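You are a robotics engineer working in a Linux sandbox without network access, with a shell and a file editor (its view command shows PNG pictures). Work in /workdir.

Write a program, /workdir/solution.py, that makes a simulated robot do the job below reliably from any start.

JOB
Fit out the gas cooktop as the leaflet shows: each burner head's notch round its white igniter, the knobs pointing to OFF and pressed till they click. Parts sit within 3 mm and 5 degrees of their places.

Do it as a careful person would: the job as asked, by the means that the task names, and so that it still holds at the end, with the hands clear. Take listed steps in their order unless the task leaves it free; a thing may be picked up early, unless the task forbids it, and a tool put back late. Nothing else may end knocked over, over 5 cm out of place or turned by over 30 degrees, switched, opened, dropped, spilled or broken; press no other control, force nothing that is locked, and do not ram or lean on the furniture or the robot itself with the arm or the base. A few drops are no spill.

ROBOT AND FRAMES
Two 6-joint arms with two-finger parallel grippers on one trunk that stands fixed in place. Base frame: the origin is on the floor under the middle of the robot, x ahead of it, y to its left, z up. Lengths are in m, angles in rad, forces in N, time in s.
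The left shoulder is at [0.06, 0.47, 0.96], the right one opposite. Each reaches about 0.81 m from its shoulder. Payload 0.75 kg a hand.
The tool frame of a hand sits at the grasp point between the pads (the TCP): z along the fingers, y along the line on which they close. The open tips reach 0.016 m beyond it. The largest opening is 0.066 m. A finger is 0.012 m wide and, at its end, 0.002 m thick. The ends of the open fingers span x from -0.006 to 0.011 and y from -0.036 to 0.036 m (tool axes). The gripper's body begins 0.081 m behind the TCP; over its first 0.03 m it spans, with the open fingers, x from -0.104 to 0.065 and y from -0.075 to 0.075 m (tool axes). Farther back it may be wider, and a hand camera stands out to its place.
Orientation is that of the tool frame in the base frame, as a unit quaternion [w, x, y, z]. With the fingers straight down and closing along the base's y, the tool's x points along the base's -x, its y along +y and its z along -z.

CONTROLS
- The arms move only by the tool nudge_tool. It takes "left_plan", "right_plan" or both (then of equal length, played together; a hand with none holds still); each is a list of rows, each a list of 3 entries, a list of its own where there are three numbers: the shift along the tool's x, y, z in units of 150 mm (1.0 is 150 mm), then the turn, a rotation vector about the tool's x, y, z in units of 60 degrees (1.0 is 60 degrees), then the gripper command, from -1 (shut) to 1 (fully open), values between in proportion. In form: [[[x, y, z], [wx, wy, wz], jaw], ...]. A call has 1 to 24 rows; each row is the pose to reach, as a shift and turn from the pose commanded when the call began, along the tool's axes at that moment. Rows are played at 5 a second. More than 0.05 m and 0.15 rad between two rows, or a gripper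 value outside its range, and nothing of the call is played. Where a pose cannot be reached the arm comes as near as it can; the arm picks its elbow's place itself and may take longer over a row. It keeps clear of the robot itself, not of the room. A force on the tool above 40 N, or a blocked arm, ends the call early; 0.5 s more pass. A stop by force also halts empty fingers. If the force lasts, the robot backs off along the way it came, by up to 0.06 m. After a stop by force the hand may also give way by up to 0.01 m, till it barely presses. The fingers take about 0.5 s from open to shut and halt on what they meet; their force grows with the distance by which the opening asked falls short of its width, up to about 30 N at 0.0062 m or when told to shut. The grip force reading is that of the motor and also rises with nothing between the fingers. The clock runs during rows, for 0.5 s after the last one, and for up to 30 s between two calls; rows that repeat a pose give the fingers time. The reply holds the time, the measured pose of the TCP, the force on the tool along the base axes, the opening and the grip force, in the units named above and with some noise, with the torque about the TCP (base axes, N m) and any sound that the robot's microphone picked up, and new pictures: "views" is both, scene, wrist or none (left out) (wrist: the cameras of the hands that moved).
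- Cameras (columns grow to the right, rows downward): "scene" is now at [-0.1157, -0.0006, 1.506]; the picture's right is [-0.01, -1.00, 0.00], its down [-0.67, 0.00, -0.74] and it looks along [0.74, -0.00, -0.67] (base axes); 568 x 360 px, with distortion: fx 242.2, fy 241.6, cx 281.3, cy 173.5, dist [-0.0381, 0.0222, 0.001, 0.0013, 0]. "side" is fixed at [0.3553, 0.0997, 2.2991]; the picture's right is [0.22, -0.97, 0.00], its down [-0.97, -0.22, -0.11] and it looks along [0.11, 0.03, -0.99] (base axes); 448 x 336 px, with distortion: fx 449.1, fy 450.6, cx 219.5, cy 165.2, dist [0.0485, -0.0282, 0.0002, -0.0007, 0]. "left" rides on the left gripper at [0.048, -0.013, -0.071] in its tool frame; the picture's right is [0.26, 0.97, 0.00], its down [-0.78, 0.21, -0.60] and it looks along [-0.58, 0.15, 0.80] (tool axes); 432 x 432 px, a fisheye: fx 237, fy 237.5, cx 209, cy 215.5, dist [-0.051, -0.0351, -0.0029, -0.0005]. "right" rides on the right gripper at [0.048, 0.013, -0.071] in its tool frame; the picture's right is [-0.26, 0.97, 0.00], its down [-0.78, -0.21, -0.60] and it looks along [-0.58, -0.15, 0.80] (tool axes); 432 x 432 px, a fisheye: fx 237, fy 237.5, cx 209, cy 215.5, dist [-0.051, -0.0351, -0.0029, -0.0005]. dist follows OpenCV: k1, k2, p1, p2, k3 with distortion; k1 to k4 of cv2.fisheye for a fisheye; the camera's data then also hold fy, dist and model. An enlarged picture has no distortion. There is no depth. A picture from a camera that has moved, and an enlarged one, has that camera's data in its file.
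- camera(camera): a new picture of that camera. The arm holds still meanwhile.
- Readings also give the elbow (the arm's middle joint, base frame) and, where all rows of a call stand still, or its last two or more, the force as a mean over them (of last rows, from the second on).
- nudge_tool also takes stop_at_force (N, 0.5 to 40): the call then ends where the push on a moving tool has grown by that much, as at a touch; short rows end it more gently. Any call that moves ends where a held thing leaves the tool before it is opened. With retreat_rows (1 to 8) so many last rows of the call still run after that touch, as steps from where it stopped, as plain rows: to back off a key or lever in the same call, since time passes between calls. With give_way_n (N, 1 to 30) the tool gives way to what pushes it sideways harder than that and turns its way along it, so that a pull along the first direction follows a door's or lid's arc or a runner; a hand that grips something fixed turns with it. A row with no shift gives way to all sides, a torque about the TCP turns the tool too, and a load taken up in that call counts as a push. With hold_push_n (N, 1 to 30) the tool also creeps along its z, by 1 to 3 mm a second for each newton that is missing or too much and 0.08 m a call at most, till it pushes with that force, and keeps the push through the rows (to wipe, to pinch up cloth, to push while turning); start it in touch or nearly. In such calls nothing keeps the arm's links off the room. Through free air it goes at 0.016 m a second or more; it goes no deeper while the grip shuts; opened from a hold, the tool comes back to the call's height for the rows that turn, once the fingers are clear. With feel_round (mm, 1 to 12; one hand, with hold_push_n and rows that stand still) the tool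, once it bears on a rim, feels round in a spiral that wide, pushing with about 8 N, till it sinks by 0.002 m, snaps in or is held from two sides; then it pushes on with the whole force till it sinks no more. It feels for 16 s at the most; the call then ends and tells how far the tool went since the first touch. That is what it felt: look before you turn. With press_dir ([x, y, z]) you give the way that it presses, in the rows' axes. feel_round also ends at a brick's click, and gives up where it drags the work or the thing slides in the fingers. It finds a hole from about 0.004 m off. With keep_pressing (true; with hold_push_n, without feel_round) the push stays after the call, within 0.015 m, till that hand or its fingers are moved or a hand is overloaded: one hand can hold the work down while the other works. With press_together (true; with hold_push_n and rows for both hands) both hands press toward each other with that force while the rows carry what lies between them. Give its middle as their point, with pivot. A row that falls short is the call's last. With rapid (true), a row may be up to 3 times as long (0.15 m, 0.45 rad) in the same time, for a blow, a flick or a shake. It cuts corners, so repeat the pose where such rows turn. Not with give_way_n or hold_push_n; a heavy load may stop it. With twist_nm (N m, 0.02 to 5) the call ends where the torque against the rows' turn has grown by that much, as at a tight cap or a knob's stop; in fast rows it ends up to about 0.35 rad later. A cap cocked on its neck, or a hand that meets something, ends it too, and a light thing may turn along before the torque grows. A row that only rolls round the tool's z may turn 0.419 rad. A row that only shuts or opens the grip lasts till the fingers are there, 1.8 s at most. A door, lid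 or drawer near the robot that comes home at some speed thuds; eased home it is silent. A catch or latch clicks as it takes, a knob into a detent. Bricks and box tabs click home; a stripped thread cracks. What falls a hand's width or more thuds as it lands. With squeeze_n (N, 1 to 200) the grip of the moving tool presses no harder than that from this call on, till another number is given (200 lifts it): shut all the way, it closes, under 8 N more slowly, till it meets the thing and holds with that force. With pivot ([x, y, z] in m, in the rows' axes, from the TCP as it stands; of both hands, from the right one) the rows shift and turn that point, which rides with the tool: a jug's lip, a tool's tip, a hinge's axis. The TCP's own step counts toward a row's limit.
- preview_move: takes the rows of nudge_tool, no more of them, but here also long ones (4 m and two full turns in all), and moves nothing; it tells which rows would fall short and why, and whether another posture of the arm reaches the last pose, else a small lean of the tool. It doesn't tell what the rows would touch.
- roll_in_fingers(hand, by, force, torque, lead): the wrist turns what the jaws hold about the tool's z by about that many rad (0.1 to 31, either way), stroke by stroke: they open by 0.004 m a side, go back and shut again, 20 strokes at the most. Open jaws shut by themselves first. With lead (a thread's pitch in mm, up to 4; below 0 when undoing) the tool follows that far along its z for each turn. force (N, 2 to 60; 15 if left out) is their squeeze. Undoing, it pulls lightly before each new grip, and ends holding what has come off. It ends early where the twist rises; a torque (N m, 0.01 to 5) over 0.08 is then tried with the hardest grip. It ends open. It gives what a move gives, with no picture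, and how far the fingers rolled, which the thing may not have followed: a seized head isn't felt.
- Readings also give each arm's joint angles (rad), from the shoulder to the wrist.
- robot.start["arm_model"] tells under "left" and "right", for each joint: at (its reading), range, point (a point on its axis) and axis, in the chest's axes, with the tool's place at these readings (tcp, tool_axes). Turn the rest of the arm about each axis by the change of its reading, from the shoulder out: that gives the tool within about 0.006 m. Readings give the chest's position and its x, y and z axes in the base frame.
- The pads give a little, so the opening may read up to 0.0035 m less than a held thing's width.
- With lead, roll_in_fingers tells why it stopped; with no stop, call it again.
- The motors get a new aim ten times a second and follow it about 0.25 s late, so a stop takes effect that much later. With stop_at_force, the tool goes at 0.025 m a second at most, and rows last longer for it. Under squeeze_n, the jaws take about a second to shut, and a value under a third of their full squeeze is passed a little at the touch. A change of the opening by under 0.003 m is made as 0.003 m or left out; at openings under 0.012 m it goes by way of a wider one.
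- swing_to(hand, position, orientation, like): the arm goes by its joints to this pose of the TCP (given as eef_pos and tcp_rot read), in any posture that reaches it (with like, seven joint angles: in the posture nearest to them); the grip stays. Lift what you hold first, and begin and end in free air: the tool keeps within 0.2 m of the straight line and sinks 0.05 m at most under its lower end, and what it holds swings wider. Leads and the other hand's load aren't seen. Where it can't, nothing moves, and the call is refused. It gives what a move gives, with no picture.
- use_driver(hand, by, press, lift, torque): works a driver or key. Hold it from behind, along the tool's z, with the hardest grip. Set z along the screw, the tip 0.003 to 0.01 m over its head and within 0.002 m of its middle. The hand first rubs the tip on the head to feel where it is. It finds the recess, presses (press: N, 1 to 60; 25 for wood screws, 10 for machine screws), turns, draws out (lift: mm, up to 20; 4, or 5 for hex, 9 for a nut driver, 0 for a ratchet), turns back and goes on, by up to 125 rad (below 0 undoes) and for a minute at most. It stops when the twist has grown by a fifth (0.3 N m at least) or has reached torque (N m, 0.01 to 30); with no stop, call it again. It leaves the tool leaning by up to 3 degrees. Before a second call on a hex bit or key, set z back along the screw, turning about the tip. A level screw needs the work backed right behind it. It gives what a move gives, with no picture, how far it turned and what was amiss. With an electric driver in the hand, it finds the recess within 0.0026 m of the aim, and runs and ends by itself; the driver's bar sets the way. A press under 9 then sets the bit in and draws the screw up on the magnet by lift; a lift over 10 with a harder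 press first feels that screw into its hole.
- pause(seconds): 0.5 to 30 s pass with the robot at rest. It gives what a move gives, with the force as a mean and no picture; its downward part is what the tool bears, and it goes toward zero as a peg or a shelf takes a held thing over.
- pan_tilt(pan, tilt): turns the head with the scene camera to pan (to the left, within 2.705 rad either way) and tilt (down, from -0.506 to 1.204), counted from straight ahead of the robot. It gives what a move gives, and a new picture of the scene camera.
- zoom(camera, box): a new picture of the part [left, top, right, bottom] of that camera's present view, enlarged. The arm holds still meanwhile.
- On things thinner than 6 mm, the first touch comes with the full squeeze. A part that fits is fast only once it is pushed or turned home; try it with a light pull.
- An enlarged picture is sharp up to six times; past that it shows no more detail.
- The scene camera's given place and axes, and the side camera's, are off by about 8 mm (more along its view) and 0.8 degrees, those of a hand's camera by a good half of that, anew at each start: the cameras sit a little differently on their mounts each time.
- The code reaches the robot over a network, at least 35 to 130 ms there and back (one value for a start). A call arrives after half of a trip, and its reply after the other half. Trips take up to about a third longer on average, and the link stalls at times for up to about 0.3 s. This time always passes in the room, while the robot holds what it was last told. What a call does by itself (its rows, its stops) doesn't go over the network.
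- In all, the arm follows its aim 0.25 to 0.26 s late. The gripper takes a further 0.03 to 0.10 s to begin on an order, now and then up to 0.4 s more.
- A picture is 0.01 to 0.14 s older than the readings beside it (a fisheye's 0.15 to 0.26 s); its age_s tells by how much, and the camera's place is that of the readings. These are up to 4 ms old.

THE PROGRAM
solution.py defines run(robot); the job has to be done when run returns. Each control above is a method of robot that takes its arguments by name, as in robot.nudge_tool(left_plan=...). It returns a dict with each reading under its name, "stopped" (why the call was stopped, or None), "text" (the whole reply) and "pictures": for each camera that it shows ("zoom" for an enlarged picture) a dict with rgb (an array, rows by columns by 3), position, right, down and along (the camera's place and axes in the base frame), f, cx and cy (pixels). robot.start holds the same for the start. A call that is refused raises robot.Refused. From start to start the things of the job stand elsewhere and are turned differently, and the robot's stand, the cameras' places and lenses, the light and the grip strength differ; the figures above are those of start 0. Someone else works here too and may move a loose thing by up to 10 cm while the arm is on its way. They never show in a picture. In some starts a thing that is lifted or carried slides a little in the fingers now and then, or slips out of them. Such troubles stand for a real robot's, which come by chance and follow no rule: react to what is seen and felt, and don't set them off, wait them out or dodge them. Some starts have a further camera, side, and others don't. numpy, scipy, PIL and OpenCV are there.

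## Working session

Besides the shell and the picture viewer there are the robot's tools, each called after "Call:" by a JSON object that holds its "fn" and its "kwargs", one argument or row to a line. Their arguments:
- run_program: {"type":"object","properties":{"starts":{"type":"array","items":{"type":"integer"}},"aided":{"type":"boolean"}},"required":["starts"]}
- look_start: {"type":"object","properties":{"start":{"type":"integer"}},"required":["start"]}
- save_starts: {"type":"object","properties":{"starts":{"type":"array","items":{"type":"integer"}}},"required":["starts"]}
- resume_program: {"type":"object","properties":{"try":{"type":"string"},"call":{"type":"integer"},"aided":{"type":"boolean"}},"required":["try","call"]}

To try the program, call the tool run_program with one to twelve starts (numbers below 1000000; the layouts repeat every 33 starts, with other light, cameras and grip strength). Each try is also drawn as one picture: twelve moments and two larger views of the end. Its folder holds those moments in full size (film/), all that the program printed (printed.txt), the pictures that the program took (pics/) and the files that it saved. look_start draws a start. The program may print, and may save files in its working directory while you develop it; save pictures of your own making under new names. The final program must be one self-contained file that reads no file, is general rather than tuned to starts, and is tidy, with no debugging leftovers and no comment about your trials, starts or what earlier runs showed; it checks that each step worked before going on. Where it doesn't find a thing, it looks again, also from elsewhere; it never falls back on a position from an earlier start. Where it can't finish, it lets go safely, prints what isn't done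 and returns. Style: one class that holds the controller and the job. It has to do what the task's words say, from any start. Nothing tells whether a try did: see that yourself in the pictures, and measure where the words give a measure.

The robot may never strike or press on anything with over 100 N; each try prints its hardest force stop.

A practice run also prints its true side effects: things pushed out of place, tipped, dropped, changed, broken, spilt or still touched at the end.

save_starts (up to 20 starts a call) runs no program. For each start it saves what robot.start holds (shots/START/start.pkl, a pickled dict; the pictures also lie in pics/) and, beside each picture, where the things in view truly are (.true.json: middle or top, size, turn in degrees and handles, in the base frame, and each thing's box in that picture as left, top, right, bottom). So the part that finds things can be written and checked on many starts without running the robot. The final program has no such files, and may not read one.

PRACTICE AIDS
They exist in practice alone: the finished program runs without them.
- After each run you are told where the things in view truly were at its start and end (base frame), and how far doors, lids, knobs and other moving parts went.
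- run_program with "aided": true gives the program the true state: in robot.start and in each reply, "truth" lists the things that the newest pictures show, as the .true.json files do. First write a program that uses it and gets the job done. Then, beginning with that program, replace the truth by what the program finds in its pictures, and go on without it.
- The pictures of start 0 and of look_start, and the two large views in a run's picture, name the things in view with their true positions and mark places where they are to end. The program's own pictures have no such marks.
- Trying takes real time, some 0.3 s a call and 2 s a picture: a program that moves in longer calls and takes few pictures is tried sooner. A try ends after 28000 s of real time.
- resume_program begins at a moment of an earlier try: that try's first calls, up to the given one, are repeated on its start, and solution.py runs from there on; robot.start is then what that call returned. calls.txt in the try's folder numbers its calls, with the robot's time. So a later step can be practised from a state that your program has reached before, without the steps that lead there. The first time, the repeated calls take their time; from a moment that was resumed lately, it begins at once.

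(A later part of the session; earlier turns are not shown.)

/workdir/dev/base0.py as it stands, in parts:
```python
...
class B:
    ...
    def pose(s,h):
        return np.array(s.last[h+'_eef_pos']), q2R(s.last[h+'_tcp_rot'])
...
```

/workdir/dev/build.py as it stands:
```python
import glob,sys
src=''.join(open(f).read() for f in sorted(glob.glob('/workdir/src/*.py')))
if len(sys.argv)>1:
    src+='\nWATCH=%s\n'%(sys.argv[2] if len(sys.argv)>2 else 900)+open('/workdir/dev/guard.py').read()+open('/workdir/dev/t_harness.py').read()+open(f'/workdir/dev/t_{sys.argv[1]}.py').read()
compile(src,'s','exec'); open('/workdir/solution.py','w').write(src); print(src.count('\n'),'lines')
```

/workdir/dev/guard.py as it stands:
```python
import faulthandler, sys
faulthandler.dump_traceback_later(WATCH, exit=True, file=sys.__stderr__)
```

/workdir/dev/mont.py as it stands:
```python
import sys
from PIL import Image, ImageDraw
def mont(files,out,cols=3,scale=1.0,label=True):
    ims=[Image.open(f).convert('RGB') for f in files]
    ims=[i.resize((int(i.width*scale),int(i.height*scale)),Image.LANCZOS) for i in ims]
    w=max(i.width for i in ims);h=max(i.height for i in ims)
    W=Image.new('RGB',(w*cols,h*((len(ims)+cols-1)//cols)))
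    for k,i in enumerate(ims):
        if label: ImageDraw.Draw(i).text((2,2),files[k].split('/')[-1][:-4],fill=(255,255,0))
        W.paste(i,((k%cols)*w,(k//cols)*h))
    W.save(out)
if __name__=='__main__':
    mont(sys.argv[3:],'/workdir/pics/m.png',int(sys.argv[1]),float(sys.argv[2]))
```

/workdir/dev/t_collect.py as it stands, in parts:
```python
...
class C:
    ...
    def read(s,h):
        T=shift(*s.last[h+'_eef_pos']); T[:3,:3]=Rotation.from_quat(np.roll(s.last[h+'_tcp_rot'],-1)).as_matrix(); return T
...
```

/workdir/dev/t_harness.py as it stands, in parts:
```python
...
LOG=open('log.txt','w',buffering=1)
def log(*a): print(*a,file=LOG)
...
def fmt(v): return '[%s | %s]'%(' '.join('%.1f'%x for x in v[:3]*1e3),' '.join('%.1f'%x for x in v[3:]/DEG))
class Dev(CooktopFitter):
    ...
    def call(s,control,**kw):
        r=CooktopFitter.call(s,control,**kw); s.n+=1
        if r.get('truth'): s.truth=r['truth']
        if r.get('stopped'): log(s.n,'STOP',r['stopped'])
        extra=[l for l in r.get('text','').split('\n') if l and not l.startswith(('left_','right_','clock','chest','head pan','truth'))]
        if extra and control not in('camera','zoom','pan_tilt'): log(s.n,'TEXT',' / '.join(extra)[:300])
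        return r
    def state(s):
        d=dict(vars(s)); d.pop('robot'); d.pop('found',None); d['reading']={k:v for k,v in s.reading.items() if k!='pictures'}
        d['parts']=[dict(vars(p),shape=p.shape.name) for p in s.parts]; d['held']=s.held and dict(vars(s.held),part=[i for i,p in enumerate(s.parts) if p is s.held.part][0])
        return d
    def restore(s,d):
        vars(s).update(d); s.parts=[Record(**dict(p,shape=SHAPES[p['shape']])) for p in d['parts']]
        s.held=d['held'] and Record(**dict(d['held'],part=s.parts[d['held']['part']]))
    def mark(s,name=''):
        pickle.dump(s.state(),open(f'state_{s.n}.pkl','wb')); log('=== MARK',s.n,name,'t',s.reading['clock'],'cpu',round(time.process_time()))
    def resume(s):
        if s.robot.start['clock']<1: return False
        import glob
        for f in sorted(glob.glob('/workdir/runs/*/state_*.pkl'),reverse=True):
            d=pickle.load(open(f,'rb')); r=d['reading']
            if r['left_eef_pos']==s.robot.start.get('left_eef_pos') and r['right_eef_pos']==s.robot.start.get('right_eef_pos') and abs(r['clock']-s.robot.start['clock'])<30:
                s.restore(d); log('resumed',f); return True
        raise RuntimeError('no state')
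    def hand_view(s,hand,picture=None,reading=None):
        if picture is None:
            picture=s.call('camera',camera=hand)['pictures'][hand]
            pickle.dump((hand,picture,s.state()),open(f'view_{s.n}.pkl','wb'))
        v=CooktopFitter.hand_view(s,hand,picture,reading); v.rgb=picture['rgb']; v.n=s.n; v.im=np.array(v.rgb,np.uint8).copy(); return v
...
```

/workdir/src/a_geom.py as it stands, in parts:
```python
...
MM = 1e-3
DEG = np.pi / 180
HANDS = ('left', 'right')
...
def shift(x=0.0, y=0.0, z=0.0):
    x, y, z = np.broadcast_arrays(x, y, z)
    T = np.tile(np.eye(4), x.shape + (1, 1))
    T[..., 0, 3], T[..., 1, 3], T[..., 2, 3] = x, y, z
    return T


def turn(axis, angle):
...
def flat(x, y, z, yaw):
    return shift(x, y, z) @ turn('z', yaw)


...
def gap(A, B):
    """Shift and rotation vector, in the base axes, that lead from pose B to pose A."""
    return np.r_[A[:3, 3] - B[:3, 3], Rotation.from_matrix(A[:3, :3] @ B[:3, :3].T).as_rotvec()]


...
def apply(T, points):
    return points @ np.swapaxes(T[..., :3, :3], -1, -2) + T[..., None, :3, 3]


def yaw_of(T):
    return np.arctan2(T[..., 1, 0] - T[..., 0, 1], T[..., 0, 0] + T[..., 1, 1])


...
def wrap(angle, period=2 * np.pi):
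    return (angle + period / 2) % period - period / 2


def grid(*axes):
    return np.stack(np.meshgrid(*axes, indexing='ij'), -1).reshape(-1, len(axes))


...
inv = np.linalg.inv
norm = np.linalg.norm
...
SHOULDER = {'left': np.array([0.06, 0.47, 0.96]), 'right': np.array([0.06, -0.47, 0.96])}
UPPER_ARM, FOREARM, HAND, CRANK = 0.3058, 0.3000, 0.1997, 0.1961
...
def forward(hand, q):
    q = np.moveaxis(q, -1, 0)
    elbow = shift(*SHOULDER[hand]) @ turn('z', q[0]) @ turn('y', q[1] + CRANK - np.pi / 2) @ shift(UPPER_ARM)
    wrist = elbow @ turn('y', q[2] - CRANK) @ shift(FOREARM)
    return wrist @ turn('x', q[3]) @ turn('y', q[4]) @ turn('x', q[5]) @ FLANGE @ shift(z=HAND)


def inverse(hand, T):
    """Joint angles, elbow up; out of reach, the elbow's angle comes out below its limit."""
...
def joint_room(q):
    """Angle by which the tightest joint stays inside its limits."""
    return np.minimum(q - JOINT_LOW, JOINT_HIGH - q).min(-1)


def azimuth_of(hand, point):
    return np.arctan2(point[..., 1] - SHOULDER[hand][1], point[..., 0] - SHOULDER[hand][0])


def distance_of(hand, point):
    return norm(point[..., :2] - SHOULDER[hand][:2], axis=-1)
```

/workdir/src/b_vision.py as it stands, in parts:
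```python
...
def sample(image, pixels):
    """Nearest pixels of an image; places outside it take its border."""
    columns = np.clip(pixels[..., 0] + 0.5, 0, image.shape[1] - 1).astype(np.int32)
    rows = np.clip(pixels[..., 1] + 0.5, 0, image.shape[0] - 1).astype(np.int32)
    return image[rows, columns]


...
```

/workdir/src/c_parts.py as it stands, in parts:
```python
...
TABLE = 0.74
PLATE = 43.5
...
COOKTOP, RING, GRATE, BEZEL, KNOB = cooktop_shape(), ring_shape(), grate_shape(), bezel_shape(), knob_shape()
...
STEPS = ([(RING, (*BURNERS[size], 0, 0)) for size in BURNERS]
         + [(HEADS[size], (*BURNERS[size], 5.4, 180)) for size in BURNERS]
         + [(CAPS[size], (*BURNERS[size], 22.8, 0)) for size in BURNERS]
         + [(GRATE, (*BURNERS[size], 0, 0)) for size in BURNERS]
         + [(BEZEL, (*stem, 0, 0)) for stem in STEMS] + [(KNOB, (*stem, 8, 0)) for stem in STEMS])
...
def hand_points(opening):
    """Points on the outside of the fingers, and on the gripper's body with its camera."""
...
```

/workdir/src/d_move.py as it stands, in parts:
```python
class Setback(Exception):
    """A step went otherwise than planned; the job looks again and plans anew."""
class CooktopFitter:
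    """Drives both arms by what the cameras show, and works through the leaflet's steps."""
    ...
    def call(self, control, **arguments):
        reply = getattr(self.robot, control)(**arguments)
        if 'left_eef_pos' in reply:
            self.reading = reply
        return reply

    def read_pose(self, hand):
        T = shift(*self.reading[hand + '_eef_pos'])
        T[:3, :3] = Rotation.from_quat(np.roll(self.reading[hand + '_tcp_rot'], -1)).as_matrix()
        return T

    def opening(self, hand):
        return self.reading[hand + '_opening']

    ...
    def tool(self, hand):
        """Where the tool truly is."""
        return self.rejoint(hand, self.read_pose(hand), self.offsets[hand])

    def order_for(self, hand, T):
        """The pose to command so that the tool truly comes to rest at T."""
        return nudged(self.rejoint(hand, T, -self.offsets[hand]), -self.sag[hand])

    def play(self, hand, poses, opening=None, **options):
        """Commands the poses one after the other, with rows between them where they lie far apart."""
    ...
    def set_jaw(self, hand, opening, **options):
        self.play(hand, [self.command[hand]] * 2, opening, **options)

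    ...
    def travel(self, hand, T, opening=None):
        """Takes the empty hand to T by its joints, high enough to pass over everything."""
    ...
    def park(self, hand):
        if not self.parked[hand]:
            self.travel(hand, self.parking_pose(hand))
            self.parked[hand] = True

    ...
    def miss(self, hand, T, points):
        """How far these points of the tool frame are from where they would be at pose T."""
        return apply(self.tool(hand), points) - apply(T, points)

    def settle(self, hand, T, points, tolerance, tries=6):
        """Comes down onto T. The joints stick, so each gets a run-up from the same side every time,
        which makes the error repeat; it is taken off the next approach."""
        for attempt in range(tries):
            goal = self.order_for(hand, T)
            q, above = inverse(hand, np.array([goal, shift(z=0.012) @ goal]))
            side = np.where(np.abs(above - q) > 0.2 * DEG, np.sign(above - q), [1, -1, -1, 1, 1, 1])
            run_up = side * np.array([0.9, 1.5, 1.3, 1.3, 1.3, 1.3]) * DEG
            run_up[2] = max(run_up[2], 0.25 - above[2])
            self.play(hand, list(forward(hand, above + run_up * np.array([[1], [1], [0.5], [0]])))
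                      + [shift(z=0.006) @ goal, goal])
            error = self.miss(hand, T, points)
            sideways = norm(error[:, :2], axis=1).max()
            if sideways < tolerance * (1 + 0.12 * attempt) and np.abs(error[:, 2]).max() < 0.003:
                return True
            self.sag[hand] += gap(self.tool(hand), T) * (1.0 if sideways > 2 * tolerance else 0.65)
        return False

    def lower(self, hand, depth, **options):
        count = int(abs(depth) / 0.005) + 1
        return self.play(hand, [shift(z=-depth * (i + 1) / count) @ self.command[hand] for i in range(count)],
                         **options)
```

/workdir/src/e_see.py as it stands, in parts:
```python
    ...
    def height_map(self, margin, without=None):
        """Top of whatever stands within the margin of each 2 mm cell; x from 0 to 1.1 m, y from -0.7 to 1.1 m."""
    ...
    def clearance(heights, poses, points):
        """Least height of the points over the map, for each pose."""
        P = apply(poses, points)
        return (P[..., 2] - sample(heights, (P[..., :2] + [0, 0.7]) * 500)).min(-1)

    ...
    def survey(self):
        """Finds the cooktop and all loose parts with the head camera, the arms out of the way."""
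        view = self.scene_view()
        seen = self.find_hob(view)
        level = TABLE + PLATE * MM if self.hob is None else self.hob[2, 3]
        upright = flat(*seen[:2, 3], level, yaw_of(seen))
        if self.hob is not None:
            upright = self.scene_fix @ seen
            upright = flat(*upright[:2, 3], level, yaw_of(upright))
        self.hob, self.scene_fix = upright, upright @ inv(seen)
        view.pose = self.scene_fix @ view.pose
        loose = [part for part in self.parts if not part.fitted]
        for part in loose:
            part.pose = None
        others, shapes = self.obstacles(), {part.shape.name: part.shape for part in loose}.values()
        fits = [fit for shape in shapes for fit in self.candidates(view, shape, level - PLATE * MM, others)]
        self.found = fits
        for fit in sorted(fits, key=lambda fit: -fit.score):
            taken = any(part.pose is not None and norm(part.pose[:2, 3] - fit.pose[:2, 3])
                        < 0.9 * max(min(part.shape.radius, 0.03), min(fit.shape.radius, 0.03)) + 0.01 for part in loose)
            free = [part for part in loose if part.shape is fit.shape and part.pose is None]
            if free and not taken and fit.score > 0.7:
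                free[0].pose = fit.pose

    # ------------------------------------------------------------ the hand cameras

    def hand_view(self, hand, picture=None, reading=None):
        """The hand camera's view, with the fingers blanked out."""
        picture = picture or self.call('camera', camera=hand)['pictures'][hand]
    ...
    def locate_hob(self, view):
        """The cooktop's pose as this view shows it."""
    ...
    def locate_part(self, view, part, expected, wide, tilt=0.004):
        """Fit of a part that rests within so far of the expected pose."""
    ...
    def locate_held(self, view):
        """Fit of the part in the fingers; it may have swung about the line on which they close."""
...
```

View /workdir/runs/012_start0/film.png

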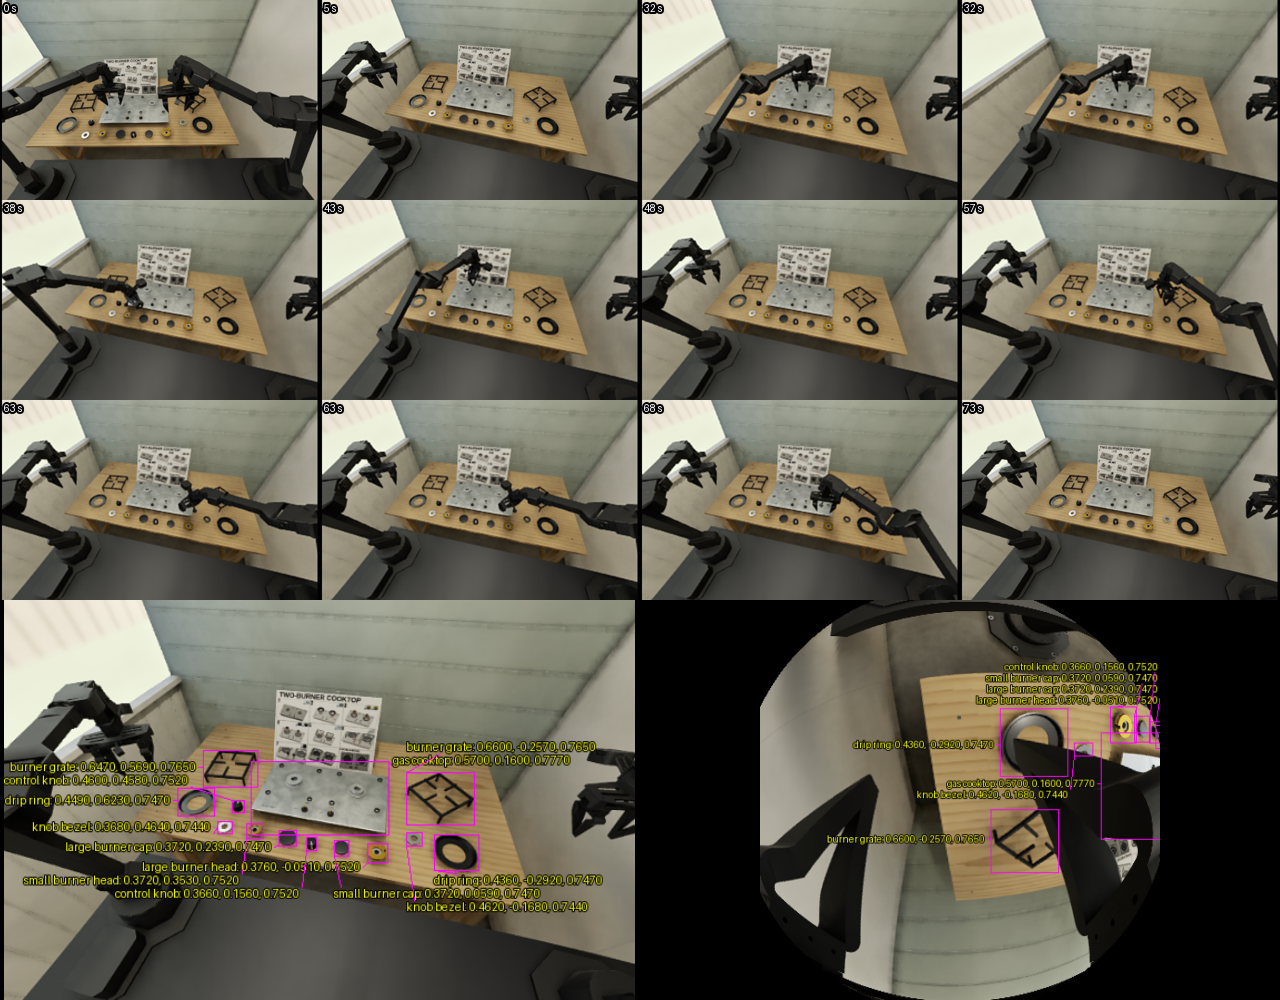

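```bash
cd /workdir
python3 - <<'E'
import re
p='/workdir/src/d_move.py'; s=open(p).read()
a=s.index("    def settle("); b=s.index("    def lower(")
s=s[:a]+'''    def settle(self, hand, T, points, tolerance, headroom=0.012, tries=6):
        """Comes down onto T from so far above. The joints stick, so each gets a run-up from the same side
        every time, which makes the error repeat; it is taken off the next approach."""
        for attempt in range(tries):
            goal = self.order_for(hand, T)
            way = shift(z=np.linspace(headroom, 0, int(headroom / 0.007) + 2)) @ goal
            above, q = inverse(hand, way[[0, -1]])
            side = np.where(np.abs(above - q) > 0.2 * DEG, np.sign(above - q), [1, -1, -1, 1, 1, 1])
            run_up = side * np.array([0.9, 1.5, 1.3, 1.3, 1.3, 1.3]) * DEG
            run_up[2] = max(run_up[2], 0.25 - above[2])
            leave = [shift(z=headroom + 0.008) @ goal] if self.command[hand][2, 3] < way[1, 2, 3] else []
            self.play(hand, leave + list(forward(hand, above + run_up * np.array([[1], [1], [0.5]]))) + list(way))
            error = self.miss(hand, T, points)
            sideways = norm(error[:, :2], axis=1).max()
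            if sideways < tolerance * (1 + 0.12 * attempt) and np.abs(error[:, 2]).max() < 0.002 + tolerance / 2:
                return True
            self.sag[hand] += gap(self.tool(hand), T) * (1.0 if sideways > 2 * tolerance else 0.65)
        return False

'''+s[b:]
open(p,'w').write(s)
p='/workdir/dev/t_harness.py'; s=open(p).read()
s=s.replace("if l and not l.startswith(","if l and 'joints allow' not in l and not l.startswith(")
open(p,'w').write(s)
E
cat > src/f_plan.py <<'E'

    # ------------------------------------------------------------ planning

    def goal_poses(self, index):
        """The poses in which a step's part is in its place."""
        shape, (x, y, z, yaw) = STEPS[index]
        return self.hob @ flat(x * MM, y * MM, z * MM, yaw * DEG + np.arange(0, 6.28, shape.period or 15 * DEG))

    def rate(self, hand, shape, poses, maps, wanted=True, seating=False):
        """Cost of each hold on a part at each of the poses; infinite where the arm falls short or would touch."""
        tools = poses[:, None] @ shape.holds[wanted]
        tools = tools.reshape(len(poses), -1, 4, 4)
        q = inverse(hand, np.array([tools, shift(z=shape.clear + 0.02) @ tools]))
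        room = joint_room(q).min(0)
        usable = (room > 0) & (tools[..., 1, 3] - HAND * tools[..., 1, 2] > -0.47)
        fingers, body = hand_points(shape.opening)
        fingers = fingers[fingers[:, 2] < (0.01 if seating else 0.02)]
        tight = [self.clearance(heights, tools[usable], points) for heights, points in zip(maps, (fingers, body, fingers))]
        cost = np.full(room.shape, np.inf)
        cost[usable] = (0.25 / (room[usable] + 0.06) + 0.6 * q[0][usable][:, 3] ** 2 + 0.05 * q[0][usable][:, 5] ** 2
                        + np.where((tight[0] > -0.0005) & (tight[1] > 0.008), 0, np.inf)
                        + 1.5 * (tight[2] < -0.0005) + 1.0 * (tight[1] < 0.02))
        full = np.full((len(poses), len(shape.holds)), np.inf)
        full[:, wanted] = cost + shape.effort[wanted] / 2
        return full

    def free_spots(self, part, heights):
        """Places on the table, among those the things stood in, where a part can be put down."""
        bare = np.zeros(heights.shape, np.uint8)
        cv2.fillConvexPoly(bare, self.table, 1)
        bare &= heights < self.hob[2, 3] - PLATE * MM + 0.001
        room = cv2.distanceTransform(bare, cv2.DIST_L2, 5) * 0.002
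        spots = grid(np.arange(0.3, 0.85, 0.015), np.arange(-0.4, 0.7, 0.015))
        spots = spots[sample(room, (spots + [0, 0.7]) * 500) > part.shape.radius + 0.008]
        spots = np.vstack([part.pose[:2, 3], spots[np.argsort(np.maximum(*(distance_of(h, spots) for h in HANDS)))]])
        chosen = []
        for spot in spots:
            if len(chosen) < 30 and all(norm(spot - other) > 0.02 for other in chosen):
                chosen.append(spot)
        return chosen

    def plan(self, index, part):
        """The cheapest way to bring a part to a step's place: at once, or by way of the table."""
        shape, goals, everything = part.shape, self.goal_poses(index), np.ones(len(part.shape.holds), bool)
        maps = [self.height_map(margin, part) for margin in (0.003, 0.01, 0.009)]
        take = {hand: self.rate(hand, shape, part.pose[None], maps, everything)[0] for hand in HANDS}
        give = {hand: self.rate(hand, shape, goals, maps, everything, seating=True) for hand in HANDS}
        best = Record(cost=np.inf, reachable=min(give[hand].min() for hand in HANDS))

        def consider(best, hand, poses, costs, final):
            where, hold = np.unravel_index(np.argmin(costs), costs.shape)
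            if costs[where, hold] >= best.cost:
                return best
            return Record(cost=costs[where, hold], reachable=best.reachable, part=part, hand=hand,
                          hold=shape.holds[hold], target=poses[where], final=final)

        for hand in HANDS:
            best = consider(best, hand, goals, take[hand] + 1.5 * give[hand], True)
        if best.cost < 1.5 * best.reachable + 6 or np.isinf(best.reachable):
            return best
        onward = {hand: 1.5 * give[hand].min(0) for hand in HANDS}
        for x, y in self.free_spots(part, maps[0]):
            poses = flat(x, y, self.hob[2, 3] - PLATE * MM, yaw_of(part.pose) + np.arange(0, 360, 15) * DEG)
            there = {hand: self.rate(hand, shape, poses, maps, np.isfinite(take[hand]) | np.isfinite(onward[hand]))
                     for hand in HANDS}
            rest = np.min([(there[hand] + onward[hand]).min(1) for hand in HANDS], 0)[:, None]
            for hand in HANDS:
                best = consider(best, hand, poses, 0.6 * (take[hand] + there[hand]) + rest + 3, False)
        return best
E
cat > dev/plan1.py <<'E'
import sys,glob,json,time,pickle
for f in sorted(glob.glob('/workdir/src/*.py')): src=globals().get('src','')+open(f).read()
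exec(src)
np.set_printoptions(precision=2, suppress=True, linewidth=200)
def world(s):
    st=pickle.load(open(f'/workdir/shots/{s}/start.pkl','rb')); th={}
    for f in glob.glob(f'/workdir/shots/{s}/pics/*.true.json'):
        for t in json.load(open(f))['things']: th[(t['name'],tuple(t['centre']))]=t
    th=list(th.values()); c=CooktopFitter(Record(start=st))
    h=[t for t in th if t['name']=='gas cooktop'][0]; c.hob=flat(*h['centre'][:2],TABLE+PLATE*MM,(h['yaw']+90)*DEG)
    for p in c.parts:
        m=[t for t in th if p.shape.name in t['name'] and not (p.shape.name=='knob' and 'bezel' in t['name'])]
        if not m: return None
        t=m[0]; th.remove(t); p.pose=flat(*t['centre'][:2],TABLE,(t['yaw']+{'head':-90,'knob':90}.get(p.shape.name[-4:],0))*DEG)
    pts=np.vstack([apply(p.pose,p.shape.edges[:,:3]) for p in c.parts]+[apply(c.hob,COOKTOP.edges[:,:3])])
    c.table=cv2.convexHull(((pts[:,:2]+[0,0.7])*500).astype(np.int32))
    return c
def lean(T): return np.arccos(-T[2,2])/DEG
if __name__=='__main__':
  for s in map(int,sys.argv[1:]):
    c=world(s)
    if c is None: print(s,'incomplete'); continue
    out=[]; t0=time.time()
    for i,(shape,_) in enumerate(STEPS):
        txt=''
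        for leg in range(3):
            b=min((c.plan(i,p) for p in c.parts[i:] if p.shape is shape),key=lambda b:b.cost)
            if np.isinf(b.cost): txt+='X(%.0f)'%b.reachable; b.part=c.parts[i]; b.target=c.goal_poses(i)[0]; b.final=True
            else: txt+='%s%.0f/%.0f'%(b.hand[0].upper(),lean(b.hold),b.cost)+('' if b.final else '>')
            j=[k for k,p in enumerate(c.parts) if p is b.part][0]; c.parts[i],c.parts[j]=c.parts[j],c.parts[i]
            b.part.pose=b.target
            if b.final: b.part.fitted=True; b.part.pose=inv(c.hob)@b.target; break
        out.append(txt)
    print(s,c.hob[:2,3],round(yaw_of(c.hob)/DEG),' '.join(out),'%.0fs'%(time.time()-t0),flush=True)
E
timeout 550 python3 dev/plan1.py 0 1 2 3 4 5 6 7 8 9 10 11 12 13 14 15 16 17 18 19
```

```text
0 [0.57 0.16] 0 L27/2 R27/3 L9/4 L30/6 L9/2 L30/5 L9/1 X(2) L0/2 R9/6>L9/2 L0/1 L0/2 2s
1 [0.58 0.21] -5 L27/2 X(1) L9/2 L24/4 L9/2 L24/4 L9/1 X(1) L0/1 L35/6 L0/1 L0/1 0s
2 [0.54 0.2 ] 2 L27/2 R27/7 L0/1 L17/4 L0/2 L24/4 L17/3 R0/9>L30/5 L0/1 L9/2 L0/1 L0/1 1s
3 [0.58 0.13] -8 L27/2 R27/2 L17/2 L35/8 L17/2 L35/6 L24/3 R35/12 L0/1 L24/3 L0/1 L9/2 0s
4 [0.58 0.19] -179 L27/2 X(1) R0/7>L17/3 L0/2 L17/3 L9/1 L17/3 X(0) X(inf) X(inf) X(inf) L35/7 1s
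5 [0.65 0.11] -3 L27/2 X(inf) R0/8>L24/4 X(inf) L24/4 X(inf) L17/3 X(inf) L9/2 R0/7>L17/3 L9/2 L9/7>L17/3 3s
6 [0.55 0.27] 1 L27/2 L27/3 L0/1 L9/3 L0/2 L17/2 L0/1 R17/12>L40/8 L0/1 L0/2 L0/2 L9/3 0s
7 [0.58 0.2 ] 3 L27/2 X(1) L9/3 L30/6 L9/2 L30/5 L30/5 X(2) L0/1 R17/6>L9/1 L0/1 L30/5 2s
8 [0.55 0.19] -1 L27/2 R27/6 L0/2 L24/4 L9/2 L24/3 L0/1 X(1) L0/2 L17/3 L0/1 L0/1 1s
9 [0.53 0.26] -3 L27/2 L27/4 L0/2 L9/2 L0/2 L17/3 L9/1 R24/13>L35/7 L9/2 L17/3 L0/1 L0/1 0s
10 [0.57 0.17] -1 L27/2 R27/3 L9/3 L30/6 L9/2 L30/5 L9/2 X(2) L0/1 R17/6>L9/1 L0/1 L9/2 2s
11 [0.58 0.13] 4 L27/2 R27/3 L9/4 L0/11>L40/7 L9/2 L40/7 L17/3 X(inf) L0/2 R35/6 L0/1 L9/2 2s
12 [0.59 0.2 ] 2 L27/2 X(1) L9/3 L30/5 L9/2 L30/5 X(1) X(2) L0/2 R9/5>L9/2 L0/1 L9/1 2s
13 [0.57 0.15] 0 L27/2 R27/3 L9/3 L30/6 L9/2 R9/9>L30/5 L30/5 X(3) L0/1 R9/5>L9/2 L0/1 L0/2 3s
14 [0.62 0.21] 0 L27/2 X(1) L17/4 L35/6 L9/2 L35/6 L9/2 X(2) L0/1 R17/6>L9/2 L0/1 L9/2 1s
15 [0.59 0.2 ] -4 L27/2 X(1) L9/2 L30/5 L9/2 L24/4 L9/2 X(2) L0/1 R9/5>L9/2 L0/1 L0/1 2s
16 [0.63 0.1 ] -174 R27/2 L27/2 R40/8 L9/2 L17/12>R40/7 L9/2 R35/8 X(1) X(inf) X(inf) X(inf) X(inf) 1s
17 [0.62 0.1 ] 0 L27/2 R27/4 L30/4 X(inf) L17/3 X(inf) L35/6 X(inf) L9/2 R35/7 L9/2 L17/3 1s
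18 [0.6  0.12] 0 L27/2 R27/3 R9/7>L17/2 X(inf) L17/2 X(inf) L17/3 X(inf) L0/2 L35/6 L0/1 L9/2 1s
19 [0.6  0.18] 2 L27/2 R27/6>L27/3 L9/4 L35/8 L9/2 L35/7 L9/2 X(3) L0/1 L35/7 L0/1 L0/2 1s
```

```bash
cd /workdir && cat > src/g_handle.py <<'E'

    # ------------------------------------------------------------ handling

    def refresh(self, hand, part, wide):
        """Finds a loose part with the hand's camera and notes its pose."""
        fit = self.locate_part(self.hand_view(hand), part, part.pose, wide)
        if fit.support < 0.5:
            raise Setback(f'the {part.shape.name} is not where it was')
        turned = yaw_of(fit.pose) - yaw_of(part.pose) if part.shape.period else 0.0
        part.pose = flat(*fit.pose[:3, 3], yaw_of(part.pose) + turned)

    def pick(self, move):
        hand, part, shape = move.hand, move.part, move.part.shape
        tips = np.array([(0.003, side * shape.opening / 2, 0.016) for side in (1, -1)])
        depth = shape.height - apply(move.hold, tips)[:, 2].min() + 0.008
        self.park(HANDS[hand == 'left'])
        self.travel(hand, shift(z=depth + 0.03) @ part.pose @ move.hold, shape.opening)
        self.refresh(hand, part, 0.012)
        self.settle(hand, shift(z=depth) @ part.pose @ move.hold, tips, 0.002)
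        self.refresh(hand, part, 0.0045)
        self.settle(hand, part.pose @ move.hold, tips, 0.0012, depth)
        self.set_jaw(hand, 0.0, squeeze_n=shape.squeeze)
        if not -0.005 < self.opening(hand) - shape.width < 0.004:
            raise Setback(f'the fingers missed the {shape.name}')
        grip = inv(self.tool(hand)) @ part.pose
        grip[1, 3] = inv(move.hold)[1, 3]
        self.held = Record(part=part, hand=hand, grip=grip)

    def carry(self, target):
        """Takes the held part, level and no higher than needed, round the shoulder to the target pose."""
        hand, shape, hold = self.held.hand, self.held.part.shape, inv(self.held.grip)
        start, end = self.tool(hand), target @ hold
        heights = self.height_map(0.012)
        points = np.vstack([apply(self.held.grip, shape.plain[::3, :3]), *hand_points(shape.width)])
        share = np.linspace(0, 1, 25)
        polar = np.array([(azimuth_of(hand, T[:3, 3]), distance_of(hand, T[:3, 3])) for T in (start, end)])
        azimuth, distance = (polar[0] + (polar[1] - polar[0]) * share[:, None]).T
        turned = wrap(yaw_of(target) - yaw_of(start @ self.held.grip))
        best = None
        for angle in (turned, turned - np.sign(turned) * 2 * np.pi):
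            for bow in (0, 0.03, 0.07, -0.04):
                path = turn('z', angle * (share - 1)) @ end
                out = distance - bow * np.sin(np.pi * share)
                path[:, :2, 3] = SHOULDER[hand][:2] + out[:, None] * np.c_[np.cos(azimuth), np.sin(azimuth)]
                needed = end[2, 3] + 0.022 - self.clearance(heights, path, points)
                needed = np.maximum(needed, np.r_[start[2, 3], needed[1:-1], end[2, 3]])
                path[:, 2, 3] = (needed - 0.004 * np.maximum(np.abs(grid(range(25), range(25)) @ [1, -1]) - 2, 0)
                                 .reshape(25, 25)).max(1)
                q = inverse(hand, path)
                cost = (np.abs(np.diff(q, axis=0)).max(1) ** 2).sum() + 5 * max(0, 0.05 - joint_room(q[1:-1]).min())
                if best is None or cost < best[0]:
                    best = cost, path
        path = best[1]
        keep = max(2, int(max(norm(np.diff(path[:, :3, 3], axis=0), axis=1).sum() / 0.03, abs(turned) / 0.12)) + 1)
        path = path[np.unique(np.linspace(0, 24, keep).round().astype(int))]
        self.play(hand, [self.order_for(hand, T) for T in path])

    def look_at_load(self, with_hob):
        view = self.hand_view(self.held.hand)
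        fit = self.locate_held(view)
        if with_hob:
            self.locate_hob(view)
        return fit

    def bring(self, move):
        """Brings the held part to just above where it first touches its seat."""
        hand, shape = move.hand, move.part.shape
        goal = inv(self.hob) @ move.target
        self.lower(hand, -0.025)
        self.look_at_load(False)
        self.carry(shift(z=shape.clear + 0.015) @ move.target)
        for height, tolerance, headroom in ((shape.clear + 0.007, 0.002, 0.012),
                                            (shape.depth + 0.003, 0.0006, shape.clear - shape.depth + 0.01)):
            self.look_at_load(True)
            self.settle(hand, shift(z=height) @ self.hob @ goal @ inv(self.held.grip),
                        apply(self.held.grip, shape.pegs), tolerance, headroom)
        return goal
E
python3 - <<'E'
p='/workdir/src/e_see.py'; s=open(p).read()
s=s.replace("""                free[0].pose = fit.pose
""","""                free[0].pose = fit.pose
        outline = [apply(T, shape.edges[:, :3]) for shape, T in [(COOKTOP, self.hob)] + [
            (part.shape, part.pose) for part in loose if part.pose is not None]]
        if self.table is None:
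            self.table = cv2.convexHull(((np.vstack(outline)[:, :2] + [0, 0.7]) * 500).astype(np.int32))
""")
open(p,'w').write(s)
p='/workdir/dev/t_harness.py'; s=open(p).read()
s+='''
    def choose(s,i):
        b=min((s.plan(i,p) for p in s.parts[i:] if p.shape is STEPS[i][0]),key=lambda b:b.cost)
        j=[k for k,p in enumerate(s.parts) if p is b.part][0]; s.parts[i],s.parts[j]=s.parts[j],s.parts[i]
        log('PLAN',i,b.part.shape.name,b.hand,'lean %.0f cost %.1f'%(np.arccos(-b.hold[2,2])/DEG,b.cost),b.final); return b
    def rel(s,goal,tag=''):
        f=s.look_at_load(True); hand=s.held.hand
        log(s.n,'  >>',tag,'part vs goal',fmt(gap(s.tool(hand)@s.held.grip,s.hob@goal)),'cmd-read',fmt(gap(s.command[hand],s.read_pose(hand))),'F',s.reading[hand+'_wrist_force'])
    def fix_table(s):
        if s.table is None:
            pts=np.vstack([apply(p.pose,p.shape.edges[:,:3]) for p in s.parts]+[apply(s.hob,COOKTOP.edges[:,:3])])
            s.table=cv2.convexHull(((pts[:,:2]+[0,0.7])*500).astype(np.int32))
'''
open(p,'w').write(s)
E
cat > dev/t_a.py <<'E'
def run(robot):
    s=Dev(robot); s.resume(); s.fix_table(); s.n=100
    try:
        m=s.choose(0); s.pick(m); s.mark('picked'); log('opening',s.opening(m.hand))
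        goal=s.bring(m); s.mark('brought'); s.rel(goal,'above')
        s.lower(m.hand,0.006); s.rel(goal,'l6')
        s.lower(m.hand,0.006); s.rel(goal,'l12')
        s.set_jaw(m.hand,0.016,squeeze_n=200); s.held=None; s.lower(m.hand,-0.05)
        v=s.hand_view(m.hand); s.locate_hob(v); s.locate_part(v,m.part,s.hob@goal,0.003,0.05)
    except Exception: traceback.print_exc(file=LOG); print('EXC')
E
python3 dev/build.py a 400
```

```text
1146 lines
```

Call:
{"fn": "resume_program", "kwargs": {
  "try": "012_start0",
  "call": 31,
  "aided": true
}}

```text
start 0: the program crashed; ended at 73 s after 0 calls; force stops 0; side effects: none; picture: runs/013_start0/film.png
truly, at the start (base frame, m): gas cooktop middle [0.57, 0.16, 0.777], turned -90.0 degrees; drip ring middle [0.449, 0.623, 0.747], turned -31.0 degrees; large burner head middle [0.376, -0.051, 0.752], turned 12.0 degrees; large burner cap middle [0.372, 0.239, 0.747], turned -180.0 degrees; burner grate middle [0.647, 0.569, 0.765], turned -84.0 degrees; knob bezel middle [0.368, 0.464, 0.744], turned -73.0 degrees; drip ring middle [0.436, -0.292, 0.747], turned 1.0 degrees; small burner head middle [0.372, 0.353, 0.752], turned 156.0 degrees; small burner cap middle [0.372, 0.059, 0.747], turned -93.0 degrees; burner grate middle [0.66, -0.257, 0.765], turned 43.0 degrees; knob bezel middle [0.462, -0.168, 0.744], turned -98.0 degrees; control knob middle [0.46, 0.458, 0.752], turned -98.0 degrees; control knob middle [0.366, 0.156, 0.752], turned 108.0 degrees
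truly, at the end (base frame, m): gas cooktop middle [0.57, 0.16, 0.777], turned -90.0 degrees; drip ring middle [0.449, 0.623, 0.747], turned -31.0 degrees; large burner head middle [0.376, -0.051, 0.752], turned 12.0 degrees; large burner cap middle [0.372, 0.239, 0.747], turned -180.0 degrees; burner grate middle [0.647, 0.569, 0.765], turned -84.0 degrees; knob bezel middle [0.368, 0.464, 0.744], turned -73.0 degrees; drip ring middle [0.436, -0.292, 0.747], turned 1.0 degrees; small burner head middle [0.372, 0.353, 0.752], turned 156.0 degrees; small burner cap middle [0.372, 0.059, 0.747], turned -93.0 degrees; burner grate middle [0.66, -0.257, 0.765], turned 43.0 degrees; knob bezel middle [0.462, -0.168, 0.744], turned -98.0 degrees; control knob middle [0.46, 0.458, 0.752], turned -98.0 degrees; control knob middle [0.366, 0.156, 0.752], turned 108.0 degrees
Traceback (most recent call last):
  File "solution.py", line 1138, in run
    s=Dev(robot); s.resume(); s.fix_table(); s.n=100
                  ~~~~~~~~^^
  File "solution.py", line 1105, in resume
    raise RuntimeError('no state')
RuntimeError: no state
```

```bash
cd /workdir && ls runs/012_start0 runs/013_start0; tail -3 runs/012_start0/calls.txt | cut -c1-200; cat runs/013_start0/calls.txt | tail -3 | cut -c1-200; python3 -c "
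import pickle
d=pickle.load(open('runs/012_start0/state_31.pkl','rb')); print({k:v for k,v in d['reading'].items() if k not in('truth','text')})"
```

```text
runs/012_start0:
calls.txt
film
film.png
log.txt
pics
printed.txt
scene_7.pkl
solution.py
state_31.pkl
state_7.pkl

runs/013_start0:
calls.txt
film
film.png
log.txt
printed.txt
solution.py
29 68.1 s nudge_tool
30 68.2 s camera
31 72.6 s nudge_tool
29 68.1 s nudge_tool
30 68.2 s camera
31 72.6 s nudge_tool
{'stopped': None, 'clock': 72.6, 'left_eef_pos': [0.2968, 0.5996, 1.0483], 'left_tcp_rot': [-0.008, -0.244, 0.97, -0.003], 'left_wrist_force': [2.3, 0.9, 0.2], 'left_moment': [0.02, 0.0, -0.09], 'left_opening': 0.066, 'left_finger_force': 0.0, 'left_joint angles': [-0.503, -0.281, 0.0, 1.908, 0.002, 1.534, -0.01], 'left_elbow': [0.037, 0.4579, 1.265], 'right_eef_pos': [0.3309, -0.4454, 1.0496], 'right_tcp_rot': [-0.011, -0.04, 0.999, 0.0], 'right_wrist_force': [6.5, 1.5, 3.3], 'right_moment': [-0.11, 0.07, -0.07], 'right_opening': 0.066, 'right_finger_force': 0.0, 'right_joint angles': [0.091, -0.272, 0.0, 1.895, 0.0, 1.541, 0.009], 'right_elbow': [0.037, -0.472, 1.2651], "right joints allow a turn about the tool's z of": [2.967, -2.967], 'chest position': [-0.0001, -0.0002, 0.9601], 'chest axes': [[1.0, 0.0, 0.0], [0.0, 1.0, 0.0], [0.0, 0.0, 1.0]], 'head pan, tilt': [0.23, 0.799]}
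```

```bash
cd /workdir && python3 - <<'E'
p='/workdir/dev/t_harness.py'; s=open(p).read()
a=s.index("        import glob"); b=s.index("    def hand_view")
s=s[:a]+'''        import glob
        st=s.robot.start; key=lambda r: np.r_[r['left_eef_pos'],r['right_eef_pos'],r['left_joint angles'],r['right_joint angles'],r['clock']*1e-3]
        fs=sorted(glob.glob('/workdir/runs/*/state_*.pkl'),reverse=True); log('start',st['clock'],st['left_eef_pos'],len(fs),os.getcwd())
        ds=[pickle.load(open(f,'rb')) for f in fs]; e=[norm(key(d['reading'])-key(st)) for d in ds]; i=int(np.argmin(e))
        s.restore(ds[i]); s.n=int(fs[i].split('_')[-1][:-4]); log('resumed',fs[i],e[i]); return True
'''+s[b:]
open(p,'w').write(s)
E
sed -i 's/ s.n=100//' dev/t_a.py; python3 dev/build.py a 400
```

```text
1145 lines
```

Call:
{"fn": "resume_program", "kwargs": {
  "try": "012_start0",
  "call": 31,
  "aided": true
}}

```text
start 0: the program ran to its end; ended at 101 s after 23 calls; force stops 0; side effects: none; picture: runs/014_start0/film.png
truly, at the start (base frame, m): gas cooktop middle [0.57, 0.16, 0.777], turned -90.0 degrees; drip ring middle [0.449, 0.623, 0.747], turned -31.0 degrees; large burner head middle [0.376, -0.051, 0.752], turned 12.0 degrees; large burner cap middle [0.372, 0.239, 0.747], turned -180.0 degrees; burner grate middle [0.647, 0.569, 0.765], turned -84.0 degrees; knob bezel middle [0.368, 0.464, 0.744], turned -73.0 degrees; drip ring middle [0.436, -0.292, 0.747], turned 1.0 degrees; small burner head middle [0.372, 0.353, 0.752], turned 156.0 degrees; small burner cap middle [0.372, 0.059, 0.747], turned -93.0 degrees; burner grate middle [0.66, -0.257, 0.765], turned 43.0 degrees; knob bezel middle [0.462, -0.168, 0.744], turned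 -98.0 degrees; control knob middle [0.46, 0.458, 0.752], turned -98.0 degrees; control knob middle [0.366, 0.156, 0.752], turned 108.0 degrees
truly, at the end (base frame, m): gas cooktop middle [0.57, 0.16, 0.777], turned -90.0 degrees; drip ring middle [0.602, 0.278, 0.796], turned -107.0 degrees; large burner head middle [0.376, -0.051, 0.752], turned 12.0 degrees; large burner cap middle [0.372, 0.239, 0.747], turned -180.0 degrees; burner grate middle [0.647, 0.569, 0.765], turned -84.0 degrees; knob bezel middle [0.368, 0.464, 0.744], turned -73.0 degrees; drip ring middle [0.436, -0.292, 0.747], turned 1.0 degrees; small burner head middle [0.372, 0.353, 0.752], turned 156.0 degrees; small burner cap middle [0.372, 0.059, 0.747], turned -93.0 degrees; burner grate middle [0.66, -0.257, 0.765], turned 43.0 degrees; knob bezel middle [0.462, -0.168, 0.744], turned -98.0 degrees; control knob middle [0.46, 0.458, 0.752], turned -98.0 degrees; control knob middle [0.366, 0.156, 0.752], turned 108.0 degrees; leaflet middle [0.839, 0.211, 0.873], turned -87.0 degrees
```

```bash
cd /workdir && cat runs/014*/log.txt
```

```text
start 72.6 [0.2968, 0.5996, 1.0482] 8 /workdir/runs/014_start0
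resumed /workdir/runs/012_start0/state_31.pkl 0.0003162277660168558
PLAN 0 drip ring left lean 27 cost 1.6 True
33  part drip ring [-0.9 -0.4 -0.3 | -0.1 0.1 0.0] sup 0.82 111
34    miss [-2.5  0.5  0.6] F [1.2, 0.6, 3.8]
35    miss [-1.1  1.3 -0.1] F [1.4, 0.8, 3.5]
36  part drip ring [-0.6 -0.6 -1.3 | -0.1 0.1 -0.0] sup 0.83 107
37    miss [-1.   0.5  0.6] F [0.4, 0.4, 3.4]
=== MARK 38 picked t 82.9 cpu 1
opening 0.0016
40  held [0.2 0.5 -2.7 | -1.7 -0.2 -0.1] sup 0.67 76 tilt 1.8 op 0.0016
42  held [0.1 0.8 0.9 | -0.6 -0.2 -0.1] sup 0.70 79 tilt 1.1 op 0.0016
42  hob [-2.5 -4.4 -0.4 | -0.2 0.1 -0.7] sup 0.98 59
43    miss [-1.4  3.5 -2.9] F [2.4, 0.1, 3.0]
44    miss [ 0.8  1.1 -1.2] F [2.2, -1.3, 2.6]
45  held [-0.0 -0.1 0.1 | -0.2 0.1 0.0] sup 0.70 78 tilt 0.3 op 0.0016
45  hob [2.1 5.2 -0.5 | -0.0 0.1 0.8] sup 0.96 51
46    miss [ 0.1  0.5 -1. ] F [1.2, -1.0, 3.3]
=== MARK 46 brought t 95.0 cpu 1
47  held [0.0 -0.6 -0.5 | 0.5 0.3 0.1] sup 0.56 63 tilt 0.6 op 0.0016
47  hob [0.5 0.2 0.3 | -0.1 -0.1 -0.0] sup 0.96 33
47   >> above part vs goal [-1.0 -0.1 5.2 | 0.2 0.6 0.2] cmd-read [1.9 -2.7 6.3 | -0.3 -0.8 -0.4] F [1.2, -1.0, 3.3]
49  held [0.1 0.6 -1.0 | -1.0 -0.0 -0.0] sup 0.53 60 tilt 1.1 op 0.0016
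49  hob [-0.3 0.1 0.2 | -0.0 -0.1 -0.1] sup 0.90 26
49   >> l6 part vs goal [0.7 -0.4 5.3 | 0.8 -0.8 0.2] cmd-read [0.5 -2.3 1.8 | -0.3 -0.4 -0.3] F [1.7, -0.8, 7.5]
51  held [0.2 1.2 -1.9 | -2.2 0.1 0.0] sup 0.50 55 tilt 3.7 op 0.0018
51  hob [-0.0 -0.1 -0.3 | -0.0 -0.0 -0.1] sup 0.81 13
51   >> l12 part vs goal [1.5 -0.3 6.8 | 2.1 -3.0 0.2] cmd-read [-0.1 -1.8 -3.0 | -0.5 0.0 -0.2] F [-5.2, 2.3, 13.0]
54  hob [-0.2 -0.6 0.2 | 0.1 0.0 0.1] sup 0.93 96
54  part drip ring [0.3 -0.9 3.1 | 1.6 1.6 0.0] sup 0.54 58
```

```bash
cd /workdir && python3 dev/mont.py 3 1.0 runs/014_start0/fit_*.png
```

```text
(no output)
```

View /workdir/pics/m.png

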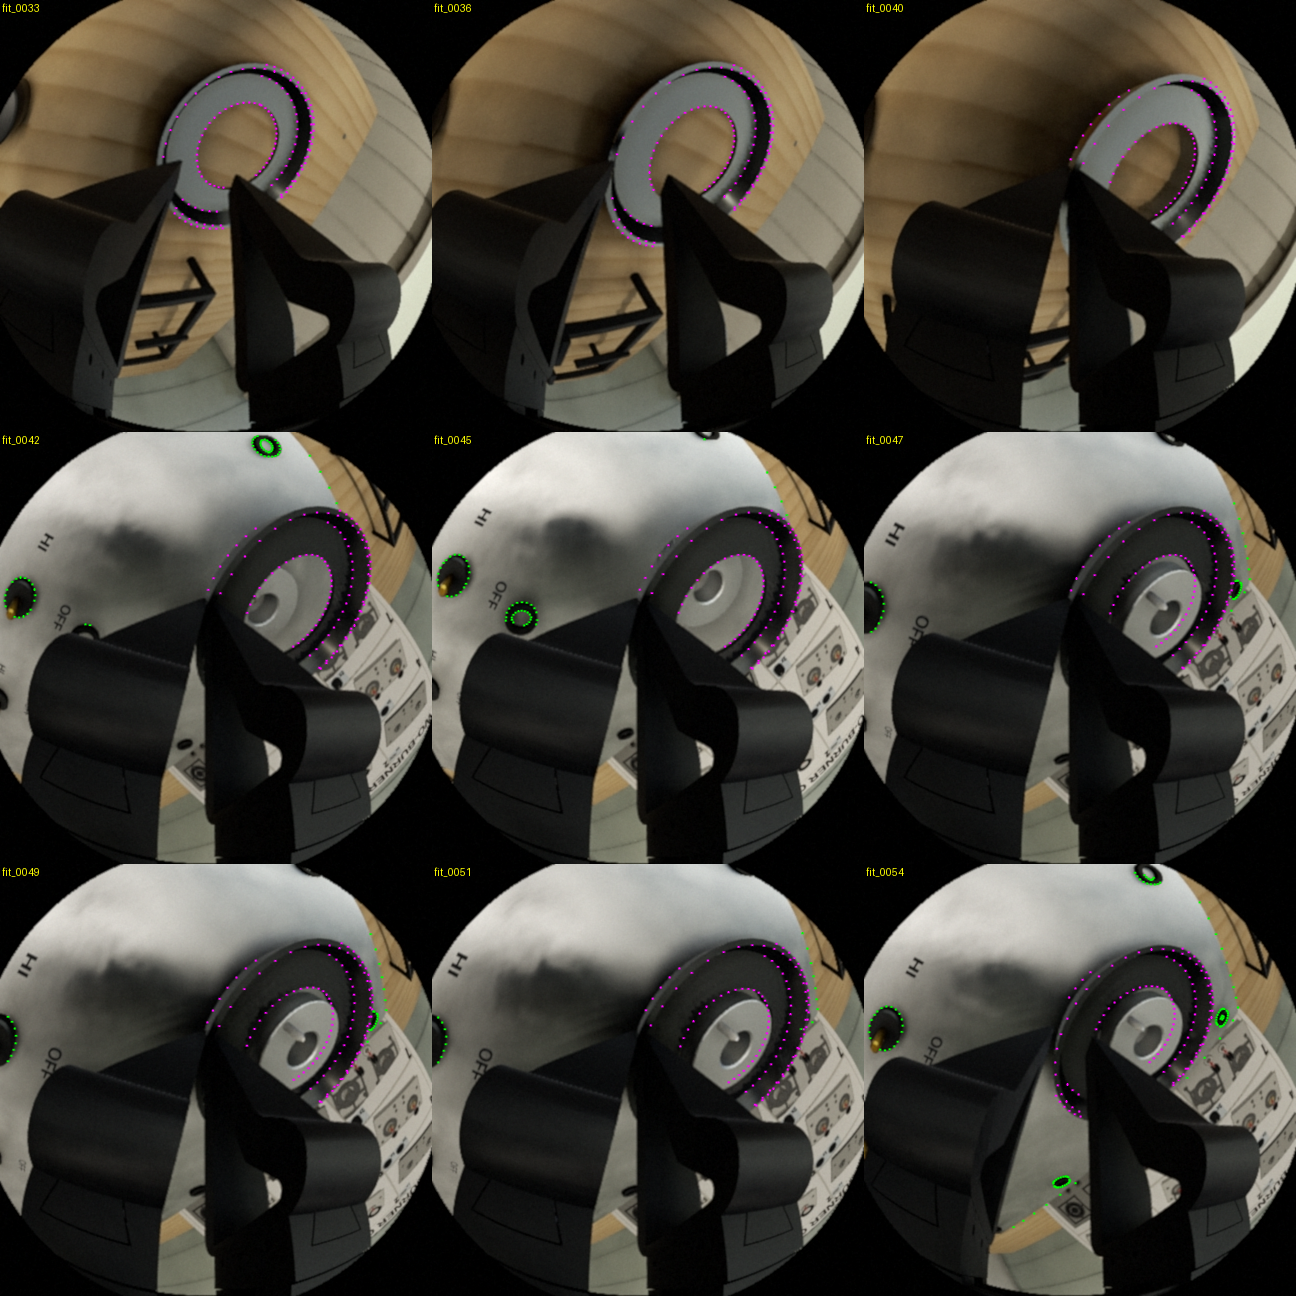

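```bash
cd /workdir && cat > dev/t_a.py <<'E'
def run(robot):
    s=Dev(robot); s.resume(); s.fix_table()
    try:
        m=s.choose(0); s.pick(m); h=m.hand
        def z(box,name):
            r=s.call('zoom',camera=h,box=box); p=r['pictures']['zoom']; cv2.imwrite(name+'.png',np.array(p['rgb'])[...,::-1]); pickle.dump((h,p,s.state()),open(name+'.pkl','wb'))
            log(name,[ (t['name'],t['centre'],t['tilt']) for t in r.get('truth',[]) if 'ring' in t['name']], (s.tool(h)@s.held.grip)[:3,3]*1e3)
        s.lower(h,-0.04); z([170,50,400,280],'z1')
        goal=inv(s.hob)@m.target
        s.carry(shift(z=0.06)@m.target); a=s.read_pose(h)
        for i in range(3):
            v=s.hand_view(h); H=s.hob; s.locate_hob(v); s.hob=H; log(s.reading['clock'],fmt(gap(s.read_pose(h),a)))
        z([170,50,400,280],'z2')
        s.play(h,[shift(0.1,0,0.0)@s.command[h]]*3); z([100,0,330,230],'z3')
    except Exception: traceback.print_exc(file=LOG); print('EXC')
E
python3 dev/build.py a 400
```

```text
1150 lines
```

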